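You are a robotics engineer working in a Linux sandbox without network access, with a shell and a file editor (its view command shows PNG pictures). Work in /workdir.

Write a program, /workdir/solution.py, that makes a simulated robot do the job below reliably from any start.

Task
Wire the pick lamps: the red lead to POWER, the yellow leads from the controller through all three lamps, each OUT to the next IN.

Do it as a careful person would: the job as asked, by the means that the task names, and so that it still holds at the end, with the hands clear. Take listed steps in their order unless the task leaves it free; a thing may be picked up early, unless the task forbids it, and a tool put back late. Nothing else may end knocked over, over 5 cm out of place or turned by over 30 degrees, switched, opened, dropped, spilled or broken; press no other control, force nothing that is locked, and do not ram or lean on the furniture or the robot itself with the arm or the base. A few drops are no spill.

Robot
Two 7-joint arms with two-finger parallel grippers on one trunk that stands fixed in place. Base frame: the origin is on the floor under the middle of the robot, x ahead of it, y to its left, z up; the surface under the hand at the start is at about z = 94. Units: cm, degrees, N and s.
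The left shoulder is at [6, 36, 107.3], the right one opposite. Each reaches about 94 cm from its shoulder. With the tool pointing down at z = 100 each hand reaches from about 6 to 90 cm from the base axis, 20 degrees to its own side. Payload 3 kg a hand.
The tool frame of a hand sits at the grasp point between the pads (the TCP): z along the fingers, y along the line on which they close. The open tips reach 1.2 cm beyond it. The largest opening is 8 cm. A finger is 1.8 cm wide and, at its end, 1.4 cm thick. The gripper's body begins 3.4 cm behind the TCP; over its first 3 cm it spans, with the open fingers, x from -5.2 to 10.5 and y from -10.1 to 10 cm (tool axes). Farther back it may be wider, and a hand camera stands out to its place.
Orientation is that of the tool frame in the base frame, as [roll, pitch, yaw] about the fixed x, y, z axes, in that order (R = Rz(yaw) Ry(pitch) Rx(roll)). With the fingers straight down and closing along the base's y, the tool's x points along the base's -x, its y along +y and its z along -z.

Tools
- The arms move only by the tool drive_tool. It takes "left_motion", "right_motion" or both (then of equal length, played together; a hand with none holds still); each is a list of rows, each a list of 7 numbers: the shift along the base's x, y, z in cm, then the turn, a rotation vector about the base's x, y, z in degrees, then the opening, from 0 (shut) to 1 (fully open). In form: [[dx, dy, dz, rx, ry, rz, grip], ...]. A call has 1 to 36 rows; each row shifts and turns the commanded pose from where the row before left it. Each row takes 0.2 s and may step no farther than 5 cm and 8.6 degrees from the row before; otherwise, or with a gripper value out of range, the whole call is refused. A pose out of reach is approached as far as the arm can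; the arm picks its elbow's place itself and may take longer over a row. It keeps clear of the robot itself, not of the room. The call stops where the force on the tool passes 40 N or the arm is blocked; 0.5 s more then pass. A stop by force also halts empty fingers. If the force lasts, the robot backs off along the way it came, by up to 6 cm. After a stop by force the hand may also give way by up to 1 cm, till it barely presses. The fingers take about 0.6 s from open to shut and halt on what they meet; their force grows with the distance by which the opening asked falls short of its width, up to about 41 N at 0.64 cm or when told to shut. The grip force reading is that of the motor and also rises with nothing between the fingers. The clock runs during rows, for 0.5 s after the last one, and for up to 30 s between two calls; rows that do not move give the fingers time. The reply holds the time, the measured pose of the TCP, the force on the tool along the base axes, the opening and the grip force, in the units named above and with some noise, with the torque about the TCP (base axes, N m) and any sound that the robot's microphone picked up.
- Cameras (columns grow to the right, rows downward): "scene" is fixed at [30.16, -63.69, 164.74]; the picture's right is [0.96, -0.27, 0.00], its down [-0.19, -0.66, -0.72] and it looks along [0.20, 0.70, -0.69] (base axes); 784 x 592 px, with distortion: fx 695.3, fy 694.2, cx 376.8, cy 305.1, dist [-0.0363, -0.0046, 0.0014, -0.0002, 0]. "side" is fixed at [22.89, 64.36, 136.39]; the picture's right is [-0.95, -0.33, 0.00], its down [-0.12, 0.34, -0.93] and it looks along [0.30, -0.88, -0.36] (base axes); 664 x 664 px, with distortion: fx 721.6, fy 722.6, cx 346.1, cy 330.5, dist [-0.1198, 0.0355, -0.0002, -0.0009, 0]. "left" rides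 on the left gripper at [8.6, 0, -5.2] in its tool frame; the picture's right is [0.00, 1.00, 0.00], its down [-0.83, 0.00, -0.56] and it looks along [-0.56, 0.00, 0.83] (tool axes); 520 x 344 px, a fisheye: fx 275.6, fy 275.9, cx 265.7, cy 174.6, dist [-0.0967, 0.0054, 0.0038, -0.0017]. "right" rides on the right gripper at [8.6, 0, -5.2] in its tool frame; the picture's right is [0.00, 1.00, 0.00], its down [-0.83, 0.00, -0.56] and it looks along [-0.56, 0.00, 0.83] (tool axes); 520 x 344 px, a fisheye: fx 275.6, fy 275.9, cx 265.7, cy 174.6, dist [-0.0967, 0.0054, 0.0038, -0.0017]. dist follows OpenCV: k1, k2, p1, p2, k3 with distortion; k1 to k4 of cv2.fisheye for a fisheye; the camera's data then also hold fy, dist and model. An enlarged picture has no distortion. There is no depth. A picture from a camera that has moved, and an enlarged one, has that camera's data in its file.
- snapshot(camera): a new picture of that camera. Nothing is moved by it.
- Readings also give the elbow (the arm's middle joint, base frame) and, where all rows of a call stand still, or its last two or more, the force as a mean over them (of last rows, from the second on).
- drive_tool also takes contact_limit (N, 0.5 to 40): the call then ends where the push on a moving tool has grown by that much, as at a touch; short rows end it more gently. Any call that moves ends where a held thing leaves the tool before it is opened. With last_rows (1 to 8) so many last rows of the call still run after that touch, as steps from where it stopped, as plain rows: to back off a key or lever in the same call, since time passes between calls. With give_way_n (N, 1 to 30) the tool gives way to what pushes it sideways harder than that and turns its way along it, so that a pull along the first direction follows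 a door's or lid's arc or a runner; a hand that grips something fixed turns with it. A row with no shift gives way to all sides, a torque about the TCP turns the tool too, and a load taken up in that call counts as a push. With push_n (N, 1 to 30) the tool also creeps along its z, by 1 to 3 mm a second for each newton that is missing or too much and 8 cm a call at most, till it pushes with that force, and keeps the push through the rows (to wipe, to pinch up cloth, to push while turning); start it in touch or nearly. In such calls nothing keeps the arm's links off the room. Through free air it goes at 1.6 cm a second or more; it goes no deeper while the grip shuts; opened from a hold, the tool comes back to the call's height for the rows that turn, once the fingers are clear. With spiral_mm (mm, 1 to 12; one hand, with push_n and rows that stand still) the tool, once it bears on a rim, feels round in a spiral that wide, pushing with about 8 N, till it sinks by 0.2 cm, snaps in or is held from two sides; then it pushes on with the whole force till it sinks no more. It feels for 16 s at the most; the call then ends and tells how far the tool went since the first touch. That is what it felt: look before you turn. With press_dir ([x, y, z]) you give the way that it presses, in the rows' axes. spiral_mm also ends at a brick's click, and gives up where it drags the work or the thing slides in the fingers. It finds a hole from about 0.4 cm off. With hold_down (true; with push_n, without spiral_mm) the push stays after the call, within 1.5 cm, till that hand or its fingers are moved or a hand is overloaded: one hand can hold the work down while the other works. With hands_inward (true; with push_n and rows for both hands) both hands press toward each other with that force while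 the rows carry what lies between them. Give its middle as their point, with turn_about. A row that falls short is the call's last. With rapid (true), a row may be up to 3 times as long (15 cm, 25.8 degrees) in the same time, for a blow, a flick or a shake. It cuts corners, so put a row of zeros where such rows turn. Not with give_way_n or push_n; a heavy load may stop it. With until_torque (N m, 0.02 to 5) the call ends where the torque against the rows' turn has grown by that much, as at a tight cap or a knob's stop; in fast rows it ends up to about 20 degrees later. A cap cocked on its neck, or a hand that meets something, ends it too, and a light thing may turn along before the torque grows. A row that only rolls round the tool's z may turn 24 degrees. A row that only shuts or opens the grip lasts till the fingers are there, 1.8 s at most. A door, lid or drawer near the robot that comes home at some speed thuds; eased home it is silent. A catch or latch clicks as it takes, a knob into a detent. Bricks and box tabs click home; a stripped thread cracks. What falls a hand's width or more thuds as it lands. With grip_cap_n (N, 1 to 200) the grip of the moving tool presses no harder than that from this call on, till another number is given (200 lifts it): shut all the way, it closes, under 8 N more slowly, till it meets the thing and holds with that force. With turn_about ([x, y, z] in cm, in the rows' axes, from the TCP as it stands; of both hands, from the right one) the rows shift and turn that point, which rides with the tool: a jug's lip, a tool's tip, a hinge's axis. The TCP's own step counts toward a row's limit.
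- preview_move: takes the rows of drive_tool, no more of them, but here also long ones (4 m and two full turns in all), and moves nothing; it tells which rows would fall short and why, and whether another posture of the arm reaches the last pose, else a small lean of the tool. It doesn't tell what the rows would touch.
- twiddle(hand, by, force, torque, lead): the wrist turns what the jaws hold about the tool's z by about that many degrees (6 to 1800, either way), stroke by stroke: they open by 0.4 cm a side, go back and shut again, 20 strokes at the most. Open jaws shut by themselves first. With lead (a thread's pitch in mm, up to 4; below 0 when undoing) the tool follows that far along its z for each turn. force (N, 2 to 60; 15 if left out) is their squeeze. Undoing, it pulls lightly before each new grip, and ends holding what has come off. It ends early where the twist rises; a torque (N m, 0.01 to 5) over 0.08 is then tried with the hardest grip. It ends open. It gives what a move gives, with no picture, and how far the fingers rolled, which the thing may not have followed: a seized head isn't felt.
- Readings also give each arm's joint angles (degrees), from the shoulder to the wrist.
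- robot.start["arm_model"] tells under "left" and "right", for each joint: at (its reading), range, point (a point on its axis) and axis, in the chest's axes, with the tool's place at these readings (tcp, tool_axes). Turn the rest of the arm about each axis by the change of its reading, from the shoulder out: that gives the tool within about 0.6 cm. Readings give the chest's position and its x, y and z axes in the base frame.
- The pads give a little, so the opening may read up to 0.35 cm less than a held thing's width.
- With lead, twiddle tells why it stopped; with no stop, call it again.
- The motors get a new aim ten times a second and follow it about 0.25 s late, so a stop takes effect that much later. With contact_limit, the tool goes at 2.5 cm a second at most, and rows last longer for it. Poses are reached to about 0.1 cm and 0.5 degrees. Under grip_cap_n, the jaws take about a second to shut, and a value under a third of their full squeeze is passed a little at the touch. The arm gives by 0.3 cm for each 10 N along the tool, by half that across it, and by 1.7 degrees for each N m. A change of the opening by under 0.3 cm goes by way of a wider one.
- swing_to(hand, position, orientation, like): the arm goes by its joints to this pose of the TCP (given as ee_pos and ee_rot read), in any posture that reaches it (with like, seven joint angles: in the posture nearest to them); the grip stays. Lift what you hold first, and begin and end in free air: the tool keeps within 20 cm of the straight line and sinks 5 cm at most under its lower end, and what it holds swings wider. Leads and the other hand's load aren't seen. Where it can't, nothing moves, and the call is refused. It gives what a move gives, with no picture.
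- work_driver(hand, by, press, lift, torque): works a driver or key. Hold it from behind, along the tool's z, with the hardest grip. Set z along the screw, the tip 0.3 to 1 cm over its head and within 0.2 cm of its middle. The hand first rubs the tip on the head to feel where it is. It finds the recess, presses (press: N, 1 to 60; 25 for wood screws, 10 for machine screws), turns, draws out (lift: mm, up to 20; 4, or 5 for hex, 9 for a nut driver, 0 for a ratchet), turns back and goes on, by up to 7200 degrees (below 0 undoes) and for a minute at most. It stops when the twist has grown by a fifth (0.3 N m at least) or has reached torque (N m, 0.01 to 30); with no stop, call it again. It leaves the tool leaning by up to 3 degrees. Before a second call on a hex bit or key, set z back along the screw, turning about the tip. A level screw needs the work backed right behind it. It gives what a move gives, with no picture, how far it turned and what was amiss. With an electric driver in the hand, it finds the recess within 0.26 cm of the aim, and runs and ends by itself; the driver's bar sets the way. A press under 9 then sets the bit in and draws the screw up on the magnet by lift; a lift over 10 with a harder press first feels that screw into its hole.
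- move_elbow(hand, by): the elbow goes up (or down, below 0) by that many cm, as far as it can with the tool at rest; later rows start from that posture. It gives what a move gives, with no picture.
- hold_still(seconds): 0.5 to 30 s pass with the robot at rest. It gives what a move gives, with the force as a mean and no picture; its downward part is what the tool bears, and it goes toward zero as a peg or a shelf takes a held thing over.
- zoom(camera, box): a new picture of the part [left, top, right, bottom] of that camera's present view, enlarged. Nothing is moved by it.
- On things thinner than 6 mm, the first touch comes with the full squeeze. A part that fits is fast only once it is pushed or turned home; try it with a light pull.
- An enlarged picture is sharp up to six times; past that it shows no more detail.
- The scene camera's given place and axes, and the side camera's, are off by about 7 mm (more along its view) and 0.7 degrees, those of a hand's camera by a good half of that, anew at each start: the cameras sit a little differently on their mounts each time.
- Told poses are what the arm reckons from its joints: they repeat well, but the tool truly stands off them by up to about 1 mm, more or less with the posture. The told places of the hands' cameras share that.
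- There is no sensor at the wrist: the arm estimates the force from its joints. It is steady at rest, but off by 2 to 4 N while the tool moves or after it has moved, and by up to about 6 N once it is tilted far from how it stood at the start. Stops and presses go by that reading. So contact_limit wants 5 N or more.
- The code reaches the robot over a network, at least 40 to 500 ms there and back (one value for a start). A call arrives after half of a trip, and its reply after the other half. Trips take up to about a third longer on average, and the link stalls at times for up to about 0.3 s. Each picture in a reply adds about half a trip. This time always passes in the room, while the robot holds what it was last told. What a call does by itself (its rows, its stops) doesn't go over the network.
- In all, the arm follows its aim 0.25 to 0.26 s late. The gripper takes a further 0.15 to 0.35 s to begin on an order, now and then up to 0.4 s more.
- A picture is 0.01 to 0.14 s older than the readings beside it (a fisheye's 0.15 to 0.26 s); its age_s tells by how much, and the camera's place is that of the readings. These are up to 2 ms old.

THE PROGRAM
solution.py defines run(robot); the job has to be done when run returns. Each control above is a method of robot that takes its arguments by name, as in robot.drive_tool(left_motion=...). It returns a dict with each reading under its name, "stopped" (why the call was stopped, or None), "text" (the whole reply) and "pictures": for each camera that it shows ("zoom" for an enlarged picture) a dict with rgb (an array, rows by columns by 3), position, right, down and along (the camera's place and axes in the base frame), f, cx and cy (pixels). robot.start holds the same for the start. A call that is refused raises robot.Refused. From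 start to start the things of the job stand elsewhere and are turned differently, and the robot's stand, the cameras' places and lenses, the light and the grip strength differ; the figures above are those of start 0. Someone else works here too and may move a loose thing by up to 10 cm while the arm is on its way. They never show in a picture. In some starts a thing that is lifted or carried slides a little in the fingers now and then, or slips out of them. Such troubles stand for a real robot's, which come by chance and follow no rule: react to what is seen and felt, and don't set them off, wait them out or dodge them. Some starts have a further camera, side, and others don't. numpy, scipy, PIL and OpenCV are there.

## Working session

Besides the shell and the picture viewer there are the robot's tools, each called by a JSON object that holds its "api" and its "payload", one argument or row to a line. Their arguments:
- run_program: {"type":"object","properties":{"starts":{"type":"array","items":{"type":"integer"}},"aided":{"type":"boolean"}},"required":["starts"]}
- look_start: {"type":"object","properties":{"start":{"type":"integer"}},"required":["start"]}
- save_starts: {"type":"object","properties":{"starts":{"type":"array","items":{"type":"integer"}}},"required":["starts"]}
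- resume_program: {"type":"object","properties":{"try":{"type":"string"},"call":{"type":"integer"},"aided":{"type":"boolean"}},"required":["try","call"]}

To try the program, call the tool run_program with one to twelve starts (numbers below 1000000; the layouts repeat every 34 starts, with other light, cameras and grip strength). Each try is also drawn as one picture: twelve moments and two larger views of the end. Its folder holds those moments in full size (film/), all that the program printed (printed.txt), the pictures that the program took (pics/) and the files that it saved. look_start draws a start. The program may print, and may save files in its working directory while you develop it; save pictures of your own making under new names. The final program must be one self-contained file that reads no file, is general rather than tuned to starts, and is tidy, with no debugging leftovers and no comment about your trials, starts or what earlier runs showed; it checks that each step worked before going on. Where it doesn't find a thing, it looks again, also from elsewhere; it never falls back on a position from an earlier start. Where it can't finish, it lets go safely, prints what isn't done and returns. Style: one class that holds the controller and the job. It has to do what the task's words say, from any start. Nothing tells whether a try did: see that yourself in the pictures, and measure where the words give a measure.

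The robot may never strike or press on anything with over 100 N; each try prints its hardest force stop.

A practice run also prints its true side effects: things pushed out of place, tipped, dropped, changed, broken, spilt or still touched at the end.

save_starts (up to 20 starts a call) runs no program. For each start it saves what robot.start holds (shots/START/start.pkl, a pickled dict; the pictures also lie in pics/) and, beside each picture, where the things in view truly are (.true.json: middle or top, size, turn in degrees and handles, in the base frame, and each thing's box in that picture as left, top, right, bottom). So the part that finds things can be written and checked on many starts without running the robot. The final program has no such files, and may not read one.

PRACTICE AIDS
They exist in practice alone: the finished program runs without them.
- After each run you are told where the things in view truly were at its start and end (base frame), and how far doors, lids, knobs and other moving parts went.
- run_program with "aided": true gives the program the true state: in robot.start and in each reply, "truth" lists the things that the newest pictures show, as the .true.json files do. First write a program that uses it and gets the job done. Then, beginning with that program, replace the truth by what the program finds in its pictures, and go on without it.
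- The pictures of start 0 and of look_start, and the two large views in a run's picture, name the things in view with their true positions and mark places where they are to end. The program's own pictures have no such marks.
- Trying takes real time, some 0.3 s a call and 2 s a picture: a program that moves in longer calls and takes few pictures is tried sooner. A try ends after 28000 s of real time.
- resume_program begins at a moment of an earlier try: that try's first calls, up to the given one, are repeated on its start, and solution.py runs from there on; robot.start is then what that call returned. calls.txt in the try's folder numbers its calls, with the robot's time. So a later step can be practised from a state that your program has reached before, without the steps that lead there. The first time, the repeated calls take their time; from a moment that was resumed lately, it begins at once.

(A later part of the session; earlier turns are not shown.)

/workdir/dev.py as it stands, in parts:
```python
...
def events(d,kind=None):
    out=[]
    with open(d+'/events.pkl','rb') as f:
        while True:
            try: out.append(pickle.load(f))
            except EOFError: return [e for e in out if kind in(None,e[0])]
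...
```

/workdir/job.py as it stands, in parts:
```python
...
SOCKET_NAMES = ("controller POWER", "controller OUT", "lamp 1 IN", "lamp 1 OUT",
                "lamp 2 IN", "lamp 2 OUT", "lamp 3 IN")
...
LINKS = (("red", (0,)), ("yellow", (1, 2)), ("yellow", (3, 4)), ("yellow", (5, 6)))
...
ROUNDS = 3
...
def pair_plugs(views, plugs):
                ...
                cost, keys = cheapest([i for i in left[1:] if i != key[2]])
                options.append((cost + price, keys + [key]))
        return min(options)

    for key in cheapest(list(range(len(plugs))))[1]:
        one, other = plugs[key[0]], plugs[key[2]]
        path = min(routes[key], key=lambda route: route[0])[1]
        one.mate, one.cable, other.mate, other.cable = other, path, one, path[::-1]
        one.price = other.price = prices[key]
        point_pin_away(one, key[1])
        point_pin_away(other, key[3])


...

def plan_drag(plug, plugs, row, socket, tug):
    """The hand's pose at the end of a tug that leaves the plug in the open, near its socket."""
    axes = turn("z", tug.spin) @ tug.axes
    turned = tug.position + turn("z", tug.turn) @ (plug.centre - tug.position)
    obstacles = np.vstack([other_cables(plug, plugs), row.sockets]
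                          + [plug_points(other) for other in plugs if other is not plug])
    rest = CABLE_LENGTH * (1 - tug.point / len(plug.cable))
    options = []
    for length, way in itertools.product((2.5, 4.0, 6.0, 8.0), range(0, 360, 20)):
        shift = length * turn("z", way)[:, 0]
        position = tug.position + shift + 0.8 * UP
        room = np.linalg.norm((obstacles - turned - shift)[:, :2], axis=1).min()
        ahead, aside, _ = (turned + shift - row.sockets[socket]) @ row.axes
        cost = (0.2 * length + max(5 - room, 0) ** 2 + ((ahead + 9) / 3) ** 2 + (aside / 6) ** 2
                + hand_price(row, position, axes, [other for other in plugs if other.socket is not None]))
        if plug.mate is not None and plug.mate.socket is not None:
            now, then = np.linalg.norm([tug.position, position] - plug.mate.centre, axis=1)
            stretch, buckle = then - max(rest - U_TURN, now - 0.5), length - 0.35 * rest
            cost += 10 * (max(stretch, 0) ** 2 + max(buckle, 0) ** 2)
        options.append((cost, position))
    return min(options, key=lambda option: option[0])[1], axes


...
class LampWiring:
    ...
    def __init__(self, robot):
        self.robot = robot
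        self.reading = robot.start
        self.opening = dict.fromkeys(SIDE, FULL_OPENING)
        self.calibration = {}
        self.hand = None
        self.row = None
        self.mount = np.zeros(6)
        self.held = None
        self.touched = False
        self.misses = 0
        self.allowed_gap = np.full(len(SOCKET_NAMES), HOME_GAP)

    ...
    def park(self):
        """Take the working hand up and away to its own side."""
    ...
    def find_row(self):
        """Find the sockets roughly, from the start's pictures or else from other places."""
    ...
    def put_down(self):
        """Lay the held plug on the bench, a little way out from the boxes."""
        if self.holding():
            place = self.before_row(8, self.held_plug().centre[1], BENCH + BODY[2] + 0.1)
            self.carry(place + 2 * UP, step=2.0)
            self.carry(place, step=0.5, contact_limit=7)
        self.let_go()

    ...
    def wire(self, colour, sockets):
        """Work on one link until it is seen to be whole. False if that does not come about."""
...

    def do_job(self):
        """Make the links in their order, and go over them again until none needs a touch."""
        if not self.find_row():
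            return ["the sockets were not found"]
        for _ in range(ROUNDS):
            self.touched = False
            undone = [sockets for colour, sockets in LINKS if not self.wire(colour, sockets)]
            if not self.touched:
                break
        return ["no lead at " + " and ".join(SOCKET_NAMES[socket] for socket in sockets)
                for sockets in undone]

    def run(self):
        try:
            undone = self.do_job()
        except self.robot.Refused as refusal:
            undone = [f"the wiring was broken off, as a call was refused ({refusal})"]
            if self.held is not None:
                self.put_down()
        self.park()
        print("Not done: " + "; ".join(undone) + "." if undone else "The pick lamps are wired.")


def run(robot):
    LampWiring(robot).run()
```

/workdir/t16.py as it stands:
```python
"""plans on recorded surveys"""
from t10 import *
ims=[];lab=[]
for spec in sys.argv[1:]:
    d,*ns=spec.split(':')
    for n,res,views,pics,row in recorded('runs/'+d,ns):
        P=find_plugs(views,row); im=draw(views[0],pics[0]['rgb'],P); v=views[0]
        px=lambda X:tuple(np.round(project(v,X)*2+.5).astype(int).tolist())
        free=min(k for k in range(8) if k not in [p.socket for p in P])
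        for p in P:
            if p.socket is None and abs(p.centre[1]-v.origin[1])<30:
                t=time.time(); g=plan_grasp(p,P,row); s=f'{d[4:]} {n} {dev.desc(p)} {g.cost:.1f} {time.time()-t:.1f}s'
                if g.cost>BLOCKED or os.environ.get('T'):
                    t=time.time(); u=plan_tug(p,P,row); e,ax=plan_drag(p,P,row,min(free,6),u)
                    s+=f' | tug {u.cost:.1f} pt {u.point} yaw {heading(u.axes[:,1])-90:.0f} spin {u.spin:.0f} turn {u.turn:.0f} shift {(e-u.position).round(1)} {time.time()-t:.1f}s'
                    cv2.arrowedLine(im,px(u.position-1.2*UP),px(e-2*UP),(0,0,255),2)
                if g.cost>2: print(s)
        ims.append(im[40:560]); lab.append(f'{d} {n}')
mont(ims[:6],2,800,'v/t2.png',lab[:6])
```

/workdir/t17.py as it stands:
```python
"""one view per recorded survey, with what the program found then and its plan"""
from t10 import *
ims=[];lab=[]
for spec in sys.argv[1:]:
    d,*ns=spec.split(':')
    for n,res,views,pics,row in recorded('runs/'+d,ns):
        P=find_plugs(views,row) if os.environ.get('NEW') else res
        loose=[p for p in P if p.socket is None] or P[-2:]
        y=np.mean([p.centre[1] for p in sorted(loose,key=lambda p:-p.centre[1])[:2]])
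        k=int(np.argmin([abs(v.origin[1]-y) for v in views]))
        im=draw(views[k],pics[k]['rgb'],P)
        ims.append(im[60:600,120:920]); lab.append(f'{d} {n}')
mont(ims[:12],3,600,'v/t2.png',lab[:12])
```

View /workdir/v/t2.png

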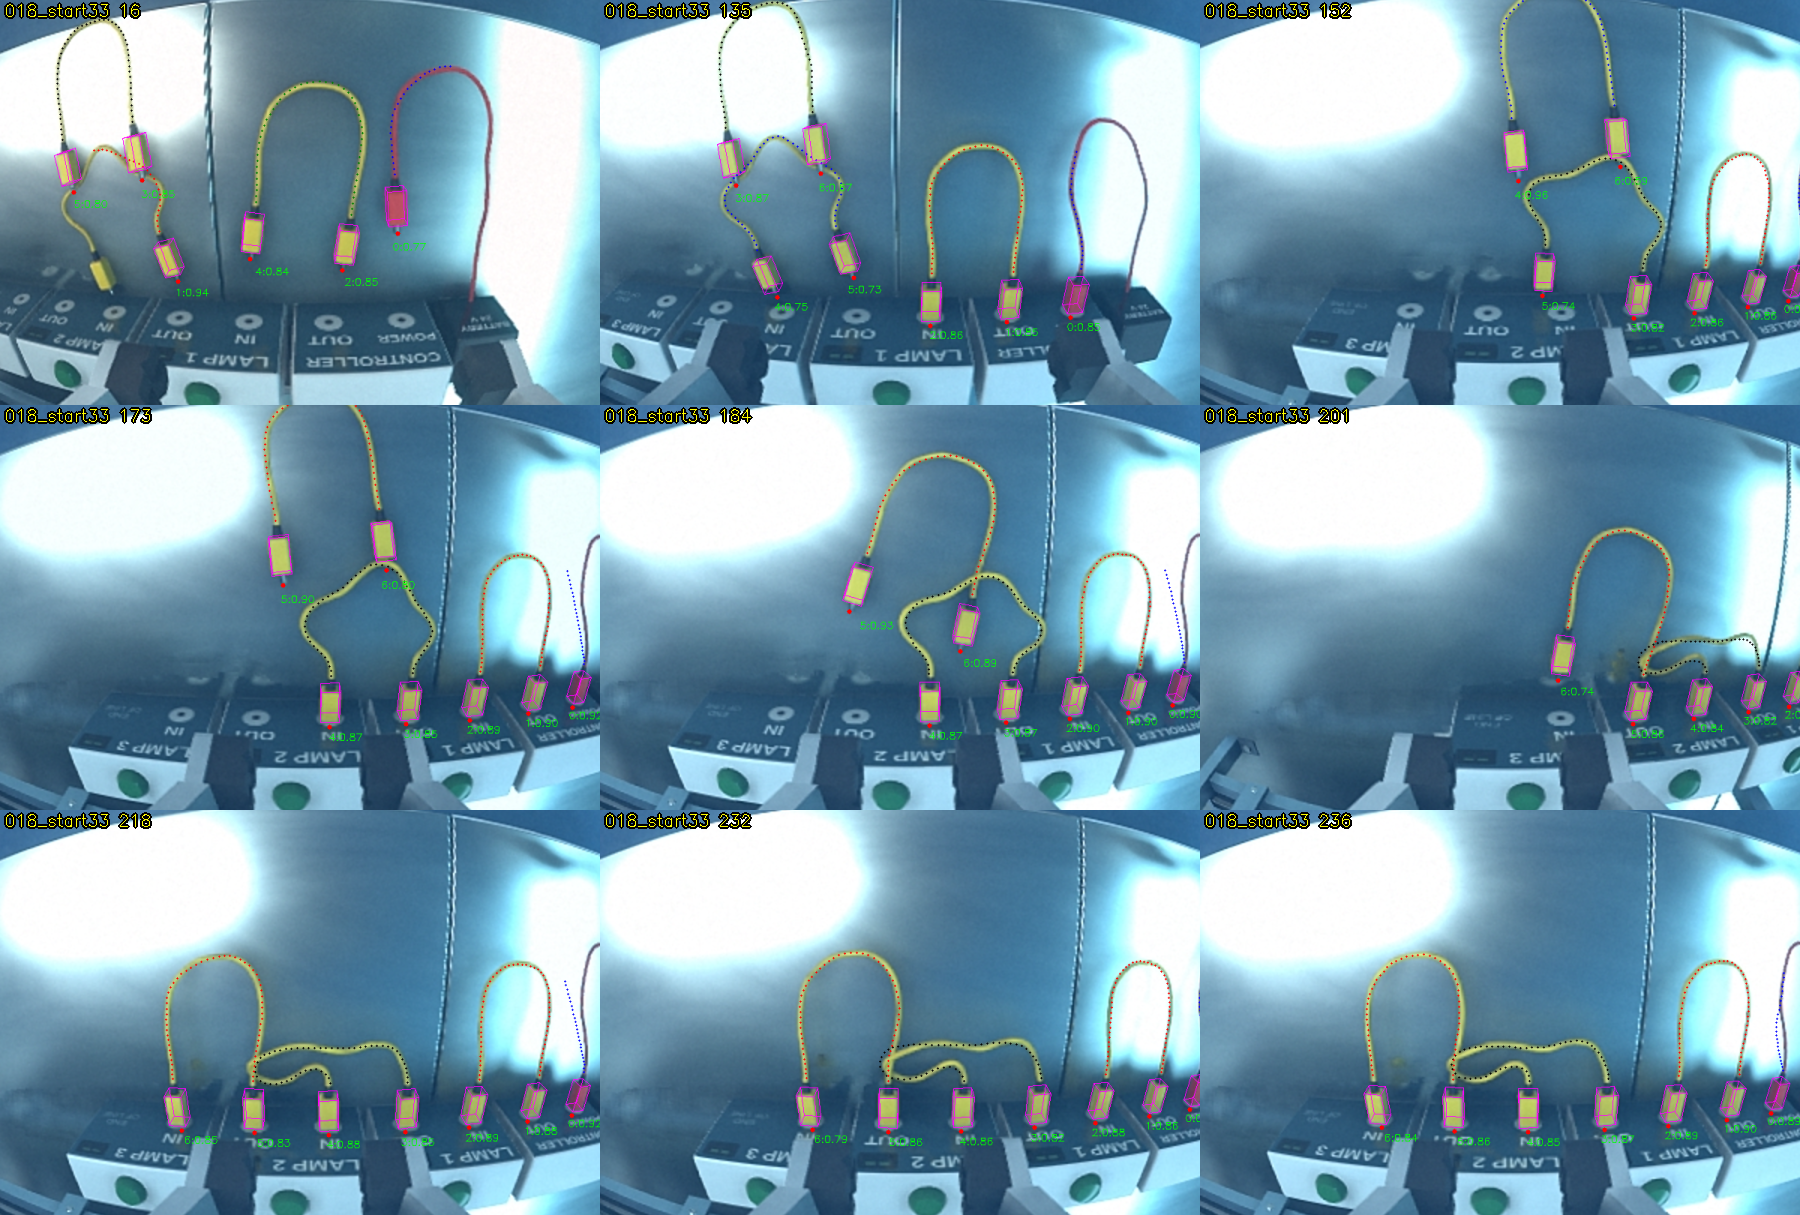

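```bash
cd /workdir && python - <<'E'
import dev
print([ (e[1]) for e in dev.events('runs/018_start32','find_plugs')])
E
python t17.py 017_start778:126:137:154:165 017_start393:136:147 017_start76:124:135:146 017_start2:137; grep -h "draw_out.*lim\|TUG y" runs/017_start778/log.txt runs/017_start393/log.txt runs/017_start76/log.txt runs/017_start2/log.txt runs/018_start32/log.txt | cut -c1-170
```

```text
[16, 33, 37, 51, 68, 85, 100, 117, 132, 149, 153, 164, 181, 192, 209, 214, 218, 223, 227]
     TUG y [57.63, -11.2, 94.81] ypr [13.3, -0.1, 3.2] s0.87 -> cost 1.6 at [50.88, -12.11, 95.49] pt 8 yaw 4 spin -13 turn -13 open 2.4
#131 draw_out r d[2.35, 0.86, 0.74] {'contact_limit': 7}-> [53.31, -11.26, 96.26] [-180.0, 12.0, 171.1] F[-0.1, -1.0, -1.3] op 0.33 t238.9
     TUG y [67.1, -23.38, 94.8] ypr [36.8, 0.0, -0.3] s0.64 -> cost 1.6 at [61.73, -27.71, 95.49] pt 8 yaw 31 spin -37 turn -37 open 2.4
#159 draw_out r d[-5.99, 0.03, 0.79] {'contact_limit': 7}-> [55.72, -27.76, 96.18] [179.6, 12.1, 173.8] F[0.9, -0.7, -1.8] op 0.33 t292.0
     TUG y [57.21, -0.47, 94.82] ypr [-18.2, -0.3, 3.6] s0.86 -> cost 1.2 at [51.66, 1.51, 95.49] pt 6 yaw -21 spin 18 turn 18 open 2.4
#141 draw_out r d[1.93, -3.49, 0.81] {'contact_limit': 7}-> [53.56, -1.95, 96.3] [-180.0, 12.0, 176.6] F[-1.0, -1.0, -0.7] op 0.34 t244.9
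     TUG y [60.32, -7.09, 94.85] ypr [-24.8, -1.1, 2.6] s0.85 -> cost 5.5 at [46.99, -4.95, 95.49] pt 24 yaw 57 spin 3 turn 3 open 2.4
#129 draw_out r d[-7.56, -2.74, 0.85] {'contact_limit': 7}-> [39.55, -7.7, 96.25] [179.8, 11.8, -120.2] F[0.5, -0.2, 0.2] op 0.32 t231.5
     TUG y [53.43, -7.07, 94.78] ypr [-8.9, -0.1, 1.2] s0.75 -> cost 1.0 at [48.58, -6.04, 95.49] pt 4 yaw -17 spin 9 turn 9 open 2.4
#140 draw_out r d[0.61, -3.97, 0.78] {'contact_limit': 7}-> [49.18, -9.96, 96.27] [179.9, 12.0, 171.8] F[1.7, -2.0, -0.8] op 0.32 t253.8
     TUG y [55.81, -6.09, 94.78] ypr [-23.4, -0.0, 1.0] s0.78 -> cost 7.0 at [42.5, -8.52, 95.49] pt 34 yaw -52 spin 23 turn 23 open 2.4
#131 draw_out r d[-4.04, -6.94, 0.77] {'contact_limit': 7}-> [38.39, -15.49, 96.38] [180.0, 11.7, 150.7] F[1.4, 1.0, 0.2] op 0.32 t223.8
     TUG y [48.55, -6.35, 94.85] ypr [10.8, -1.5, -0.6] s0.60 -> cost 0.8 at [43.76, -7.15, 95.49] pt 4 yaw 7 spin -11 turn -11 open 2.4
#142 draw_out r d[0.47, -2.35, 0.85] {'contact_limit': 7}-> [44.2, -9.64, 96.31] [-179.8, 11.8, 176.2] F[1.5, 1.3, -2.9] op 0.27 t243.9
     TUG y [52.1, -5.9, 94.82] ypr [16.4, -0.0, 3.7] s0.84 -> cost 1.2 at [46.38, -7.07, 95.49] pt 6 yaw 7 spin -17 turn -17 open 2.4
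#158 draw_out r d[2.35, 0.83, 0.7] {'contact_limit': 7}-> [48.78, -6.26, 96.27] [179.7, 12.1, 170.5] F[-1.2, -0.1, -0.5] op 0.36 t330.2
     TUG y [61.97, -18.78, 94.78] ypr [33.3, 0.1, -1.3] s0.70 -> cost 1.2 at [57.03, -22.04, 95.49] pt 6 yaw 32 spin -34 turn -34 open 2.4
#186 draw_out r d[-6.02, 0.05, 0.77] {'contact_limit': 7}-> [51.06, -22.09, 96.31] [-179.8, 11.8, 178.5] F[-0.1, 2.0, 1.0] op 0.36 t391.7
```

View /workdir/v/t2.png

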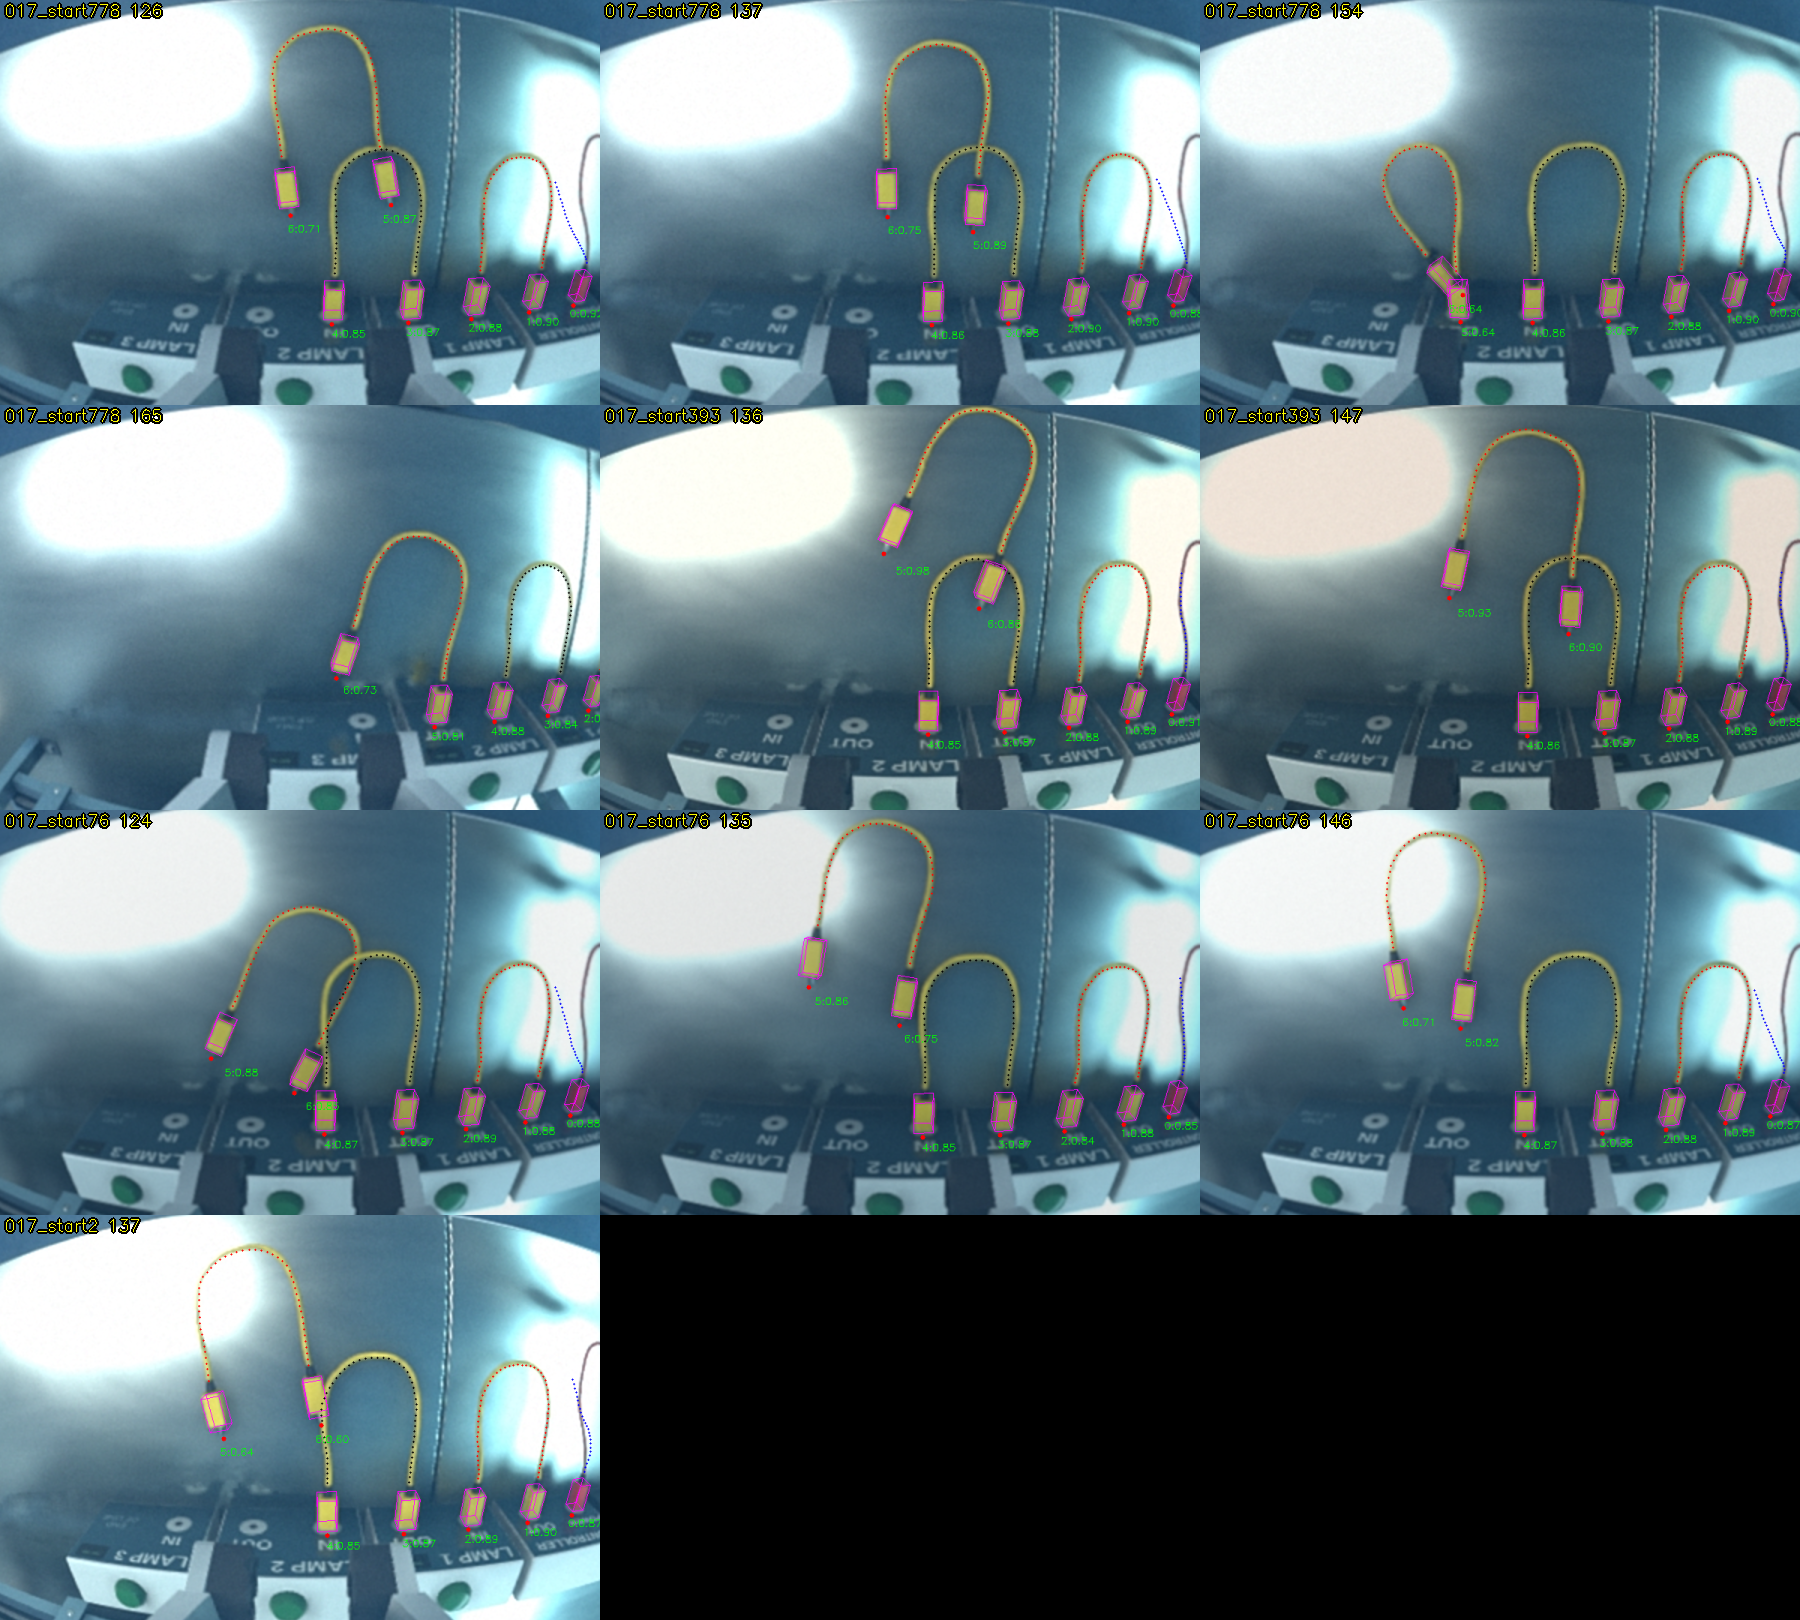

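```bash
cd /workdir && python - <<'E'
s=open('job.py').read()
def rep(a,b):
    global s
    assert s.count(a)==1,(s.count(a),a)
    s=s.replace(a,b)
rep('''def plan_drag(plug, plugs, row, socket, tug):
    """The hand's pose at the end of a tug that leaves the plug in the open, near its socket."""
''','''def in_loop(place, plugs):
    """Whether a place lies inside the loop of a lead that is plugged in at both ends."""
    wired = [plug for plug in plugs if plug.mate is not None and None not in (plug.socket, plug.mate.socket)]
    loops = [np.vstack([plug.centre, plug.cable, plug.mate.centre]).astype(np.float32) for plug in wired]
    return any(cv2.pointPolygonTest(loop[:, :2].copy(), place[:2].tolist(), False) > 0 for loop in loops)


def plan_drag(plug, plugs, row, socket, tug):
    """The hand's pose at the end of a tug that leaves the plug in the open, near its socket.

    A plug is not pushed under another lead into its loop, where lifting it would hook that lead.
    """
''')
rep('''        if plug.mate is not None and plug.mate.socket is not None:
            now, then''','''        if in_loop(turned + shift, plugs) and not in_loop(plug.centre, plugs):
            cost += 100
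        if plug.mate is not None and plug.mate.socket is not None:
            now, then''')
open('job.py','w').write(s)
E
python t16.py 018_start33:173 017_start778:126 017_start393:136 017_start76:124:135 017_start2:137
```

```text
start33 173 y [54.4, -1.26, 94.82] ypr [9.3, -0.0, 4.1] s0.80 64.7 0.5s | tug 0.4 pt 2 yaw 8 spin -9 turn -9 shift [ 0.7 -3.9  0.8] 0.4s
start778 126 y [57.63, -11.2, 94.81] ypr [13.3, -0.1, 3.2] s0.87 159.4 0.5s | tug 1.6 pt 8 yaw 4 spin -13 turn -13 shift [2.3 0.9 0.8] 0.3s
start393 136 y [57.21, -0.47, 94.82] ypr [-18.2, -0.3, 3.6] s0.86 572.3 0.5s | tug 1.2 pt 6 yaw -21 spin 18 turn 18 shift [ 2.  -3.5  0.8] 0.3s
start76 124 y [60.32, -7.09, 94.85] ypr [-24.8, -1.1, 2.6] s0.85 144.6 0.8s | tug 5.5 pt 24 yaw 57 spin 3 turn 3 shift [-7.5 -2.7  0.8] 0.4s
start76 135 y [53.43, -7.07, 94.78] ypr [-8.9, -0.1, 1.2] s0.75 21.2 0.5s | tug 1.0 pt 4 yaw -17 spin 9 turn 9 shift [ 0.7 -3.9  0.8] 0.4s
start2 137 y [48.55, -6.35, 94.85] ypr [10.8, -1.5, -0.6] s0.60 203.0 0.6s | tug 0.8 pt 4 yaw 7 spin -11 turn -11 shift [ 0.4 -2.5  0.8] 0.4s
```

View /workdir/v/t2.png

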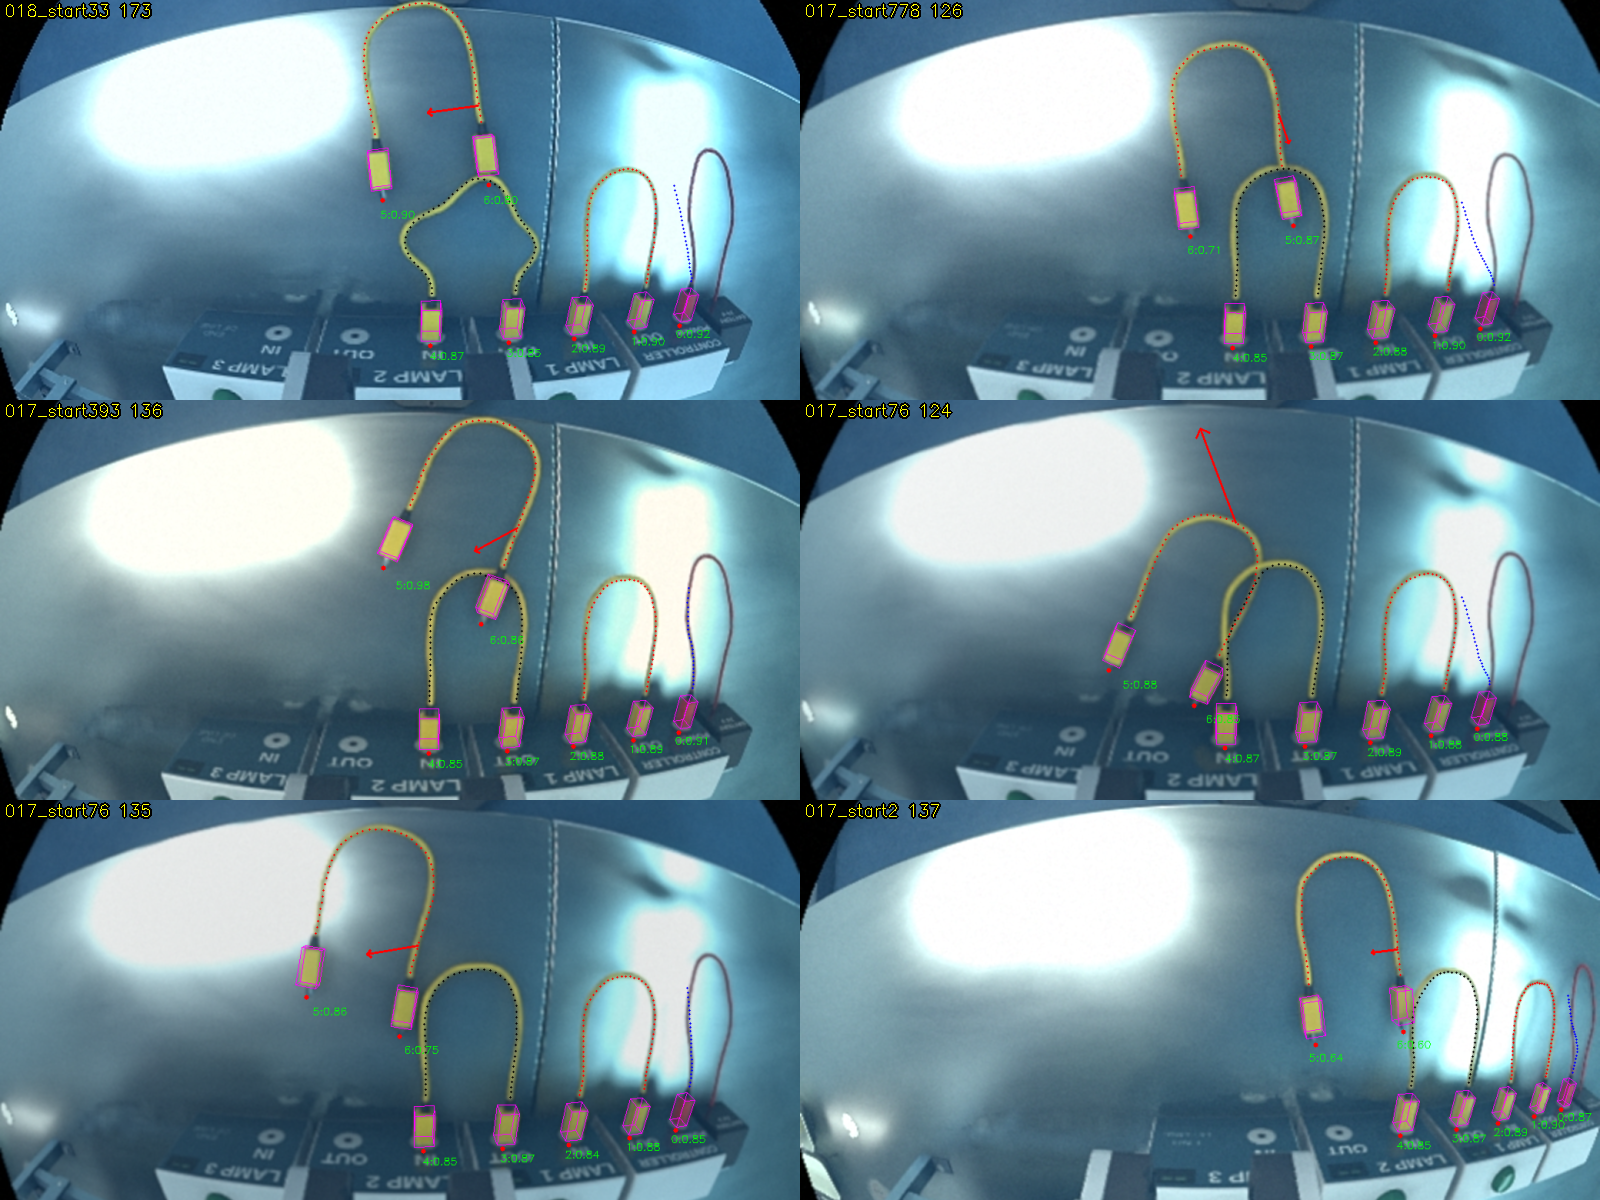

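```bash
cd /workdir && python - <<'E'
s=open('job.py').read()
def rep(a,b):
    global s
    assert s.count(a)==1,(s.count(a),a)
    s=s.replace(a,b)
rep("        one.price = other.price = prices[key]\n","")
a=s.index("    def do_job(self):"); b=s.index("def run(robot):")
s=s[:a]+'''    def do_job(self):
        """Make the links in their order, and go over them again until none needs a touch."""
        if not self.find_row():
            print("The sockets were not found.")
            return
        for _ in range(ROUNDS):
            self.touched = False
            self.undone = list(LINKS)
            while self.undone and self.wire(*self.undone[0]):
                self.undone.pop(0)
            if not self.touched:
                return

    def run(self):
        try:
            self.do_job()
        except self.robot.Refused as refusal:
            print(f"Broken off, as a call was refused: {refusal}")
            if self.held is not None:
                self.put_down()
        self.park()
        for colour, sockets in self.undone:
            names = " and ".join(SOCKET_NAMES[socket] for socket in sockets)
            print(f"Not done, or not seen to be: the {colour} lead at {names}.")
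        if not self.undone:
            print("The pick lamps are wired.")


'''+s[b:]
rep("        self.touched = False\n        self.misses = 0\n","        self.undone = list(LINKS)\n        self.touched = False\n        self.misses = 0\n")
open('job.py','w').write(s)
E
awk 'length>100{print FILENAME":"FNR": "length": "$0}' job.py; python -m pyflakes job.py 2>&1 | head
```

```text
job.py:196: 102:         cv2.fillConvexPoly(covered, cv2.convexHull(project(view, points).round().astype(np.int32)), 1)
job.py:311: 103:     light = sample(view, np.log(view.grey + 20), position + grid([0.9], ys, (0, 0.3, 0.6))[0] @ axes.T)
job.py:313: 106:     edges = [ys[np.argmax(side * slope * (abs(side * ys - opening / 2 - PAD) < 0.7))] for side in (1, -1)]
job.py:433: 101:     good = sum((abs(outline_misses(e, plug.centre, plug.axes)) < 2.5 * e.slack).sum() for e in edges)
job.py:503: 103:     places = grid([-BODY[0]], np.arange(-0.3, 0.3, 0.02), np.arange(-1.3, 1.0, 0.02)).reshape(-1, 1, 3)
job.py:505: 109:     rim = sum(np.sign(offset) * colour_in_all([view], expected.colour, places + (BOOT_RADIUS + offset) * arc)
job.py:519: 103:         plug = fit_plug([view], guess, (0.02, 0.02, 0.02, 1.0, 20.0, 1.5), (0.3, 0.2, 0.12), held=True)
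job.py:522: 105:         score = plug.support - left_over - 0.004 * np.linalg.norm(turn_between(plug.axes, expected.axes))
job.py:576: 104:         for length, costs, ways, paths in follow_cable(view, "yellow", start, way, 1.25 * CABLE_LENGTH):
job.py:726: 105:     for swing, back, high in itertools.product((0, -8, 8, -16, 16, -25, 25), (0, -0.35, 0.25), (0, 0.2)):
job.py:729: 103:         cost = (swing / 14) ** 2 + (back / 0.3) ** 2 + 4 * high + hand_price(row, middle, axes, others)
job.py:735: 101:             options.append(SimpleNamespace(cost=total, position=position, axes=axes, opening=opening,
job.py:742: 102:     """A clear hold on a plug's cable, near the plug, and a turn that points the plug at the boxes."""
job.py:754: 105:             position[2] = max(position[2] - 0.5, BENCH + 0.13 - (finger_points(opening) @ axes[2]).min())
job.py:755: 108:             cost = (0.2 * point + (swing / 20) ** 2 + 2.4 - opening + hand_price(row, position, axes, plugs)
job.py:759: 104:     return min(options, key=lambda tug: (tug.cost > BLOCKED, tug.cost + ((askew + tug.turn) / 40) ** 2))
job.py:764: 109:     wired = [plug for plug in plugs if plug.mate is not None and None not in (plug.socket, plug.mate.socket)]
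job.py:765: 105:     loops = [np.vstack([plug.centre, plug.cable, plug.mate.centre]).astype(np.float32) for plug in wired]
job.py:766: 105:     return any(cv2.pointPolygonTest(loop[:, :2].copy(), place[:2].tolist(), False) > 0 for loop in loops)
job.py:786: 106:                 + hand_price(row, position, axes, [other for other in plugs if other.socket is not None]))
job.py:800: 101:     """A plug in these sockets that is not home or belongs to another lead; None if there is none."""
job.py:801: 101:     seated = sorted((plug for plug in plugs if plug.socket in sockets), key=lambda plug: plug.socket)
job.py:806: 103:     if len(seated) == 2 and any(plug.mate is not None and plug.mate.socket is None for plug in seated):
job.py:923: 104:                 self.move(np.array([x, y * SIDE[self.hand], TRAVEL_HEIGHT]), tool_axes(tilt, 0), rest=2)
job.py:981: 101:         return make_plug(self.held.colour, position + axes @ self.held.centre, axes @ self.held.axes)
job.py:1090: 104:         """Push the plug in. True if it is heard to snap in, or else is felt to be at its full depth."""
job.py:1122: 105:             if min(room_at_boxes(row, position, axes, 2 * BODY[1]), room_at_bench(position, axes)) < 0.2:
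job.py:1124: 103:             if self.move(position - (PIN + 0.5) * row.inward, axes, step=0.7) and self.push_home(home):
job.py:1130: 104:         reason = "could not be aimed as it was held" if self.holding() else "slipped out of the fingers"
job.py:1163: 110:         return self.setback("there is no room for the fingers" if ends else "the next plug is not to be seen")
python3.13: No module named pyflakes
```

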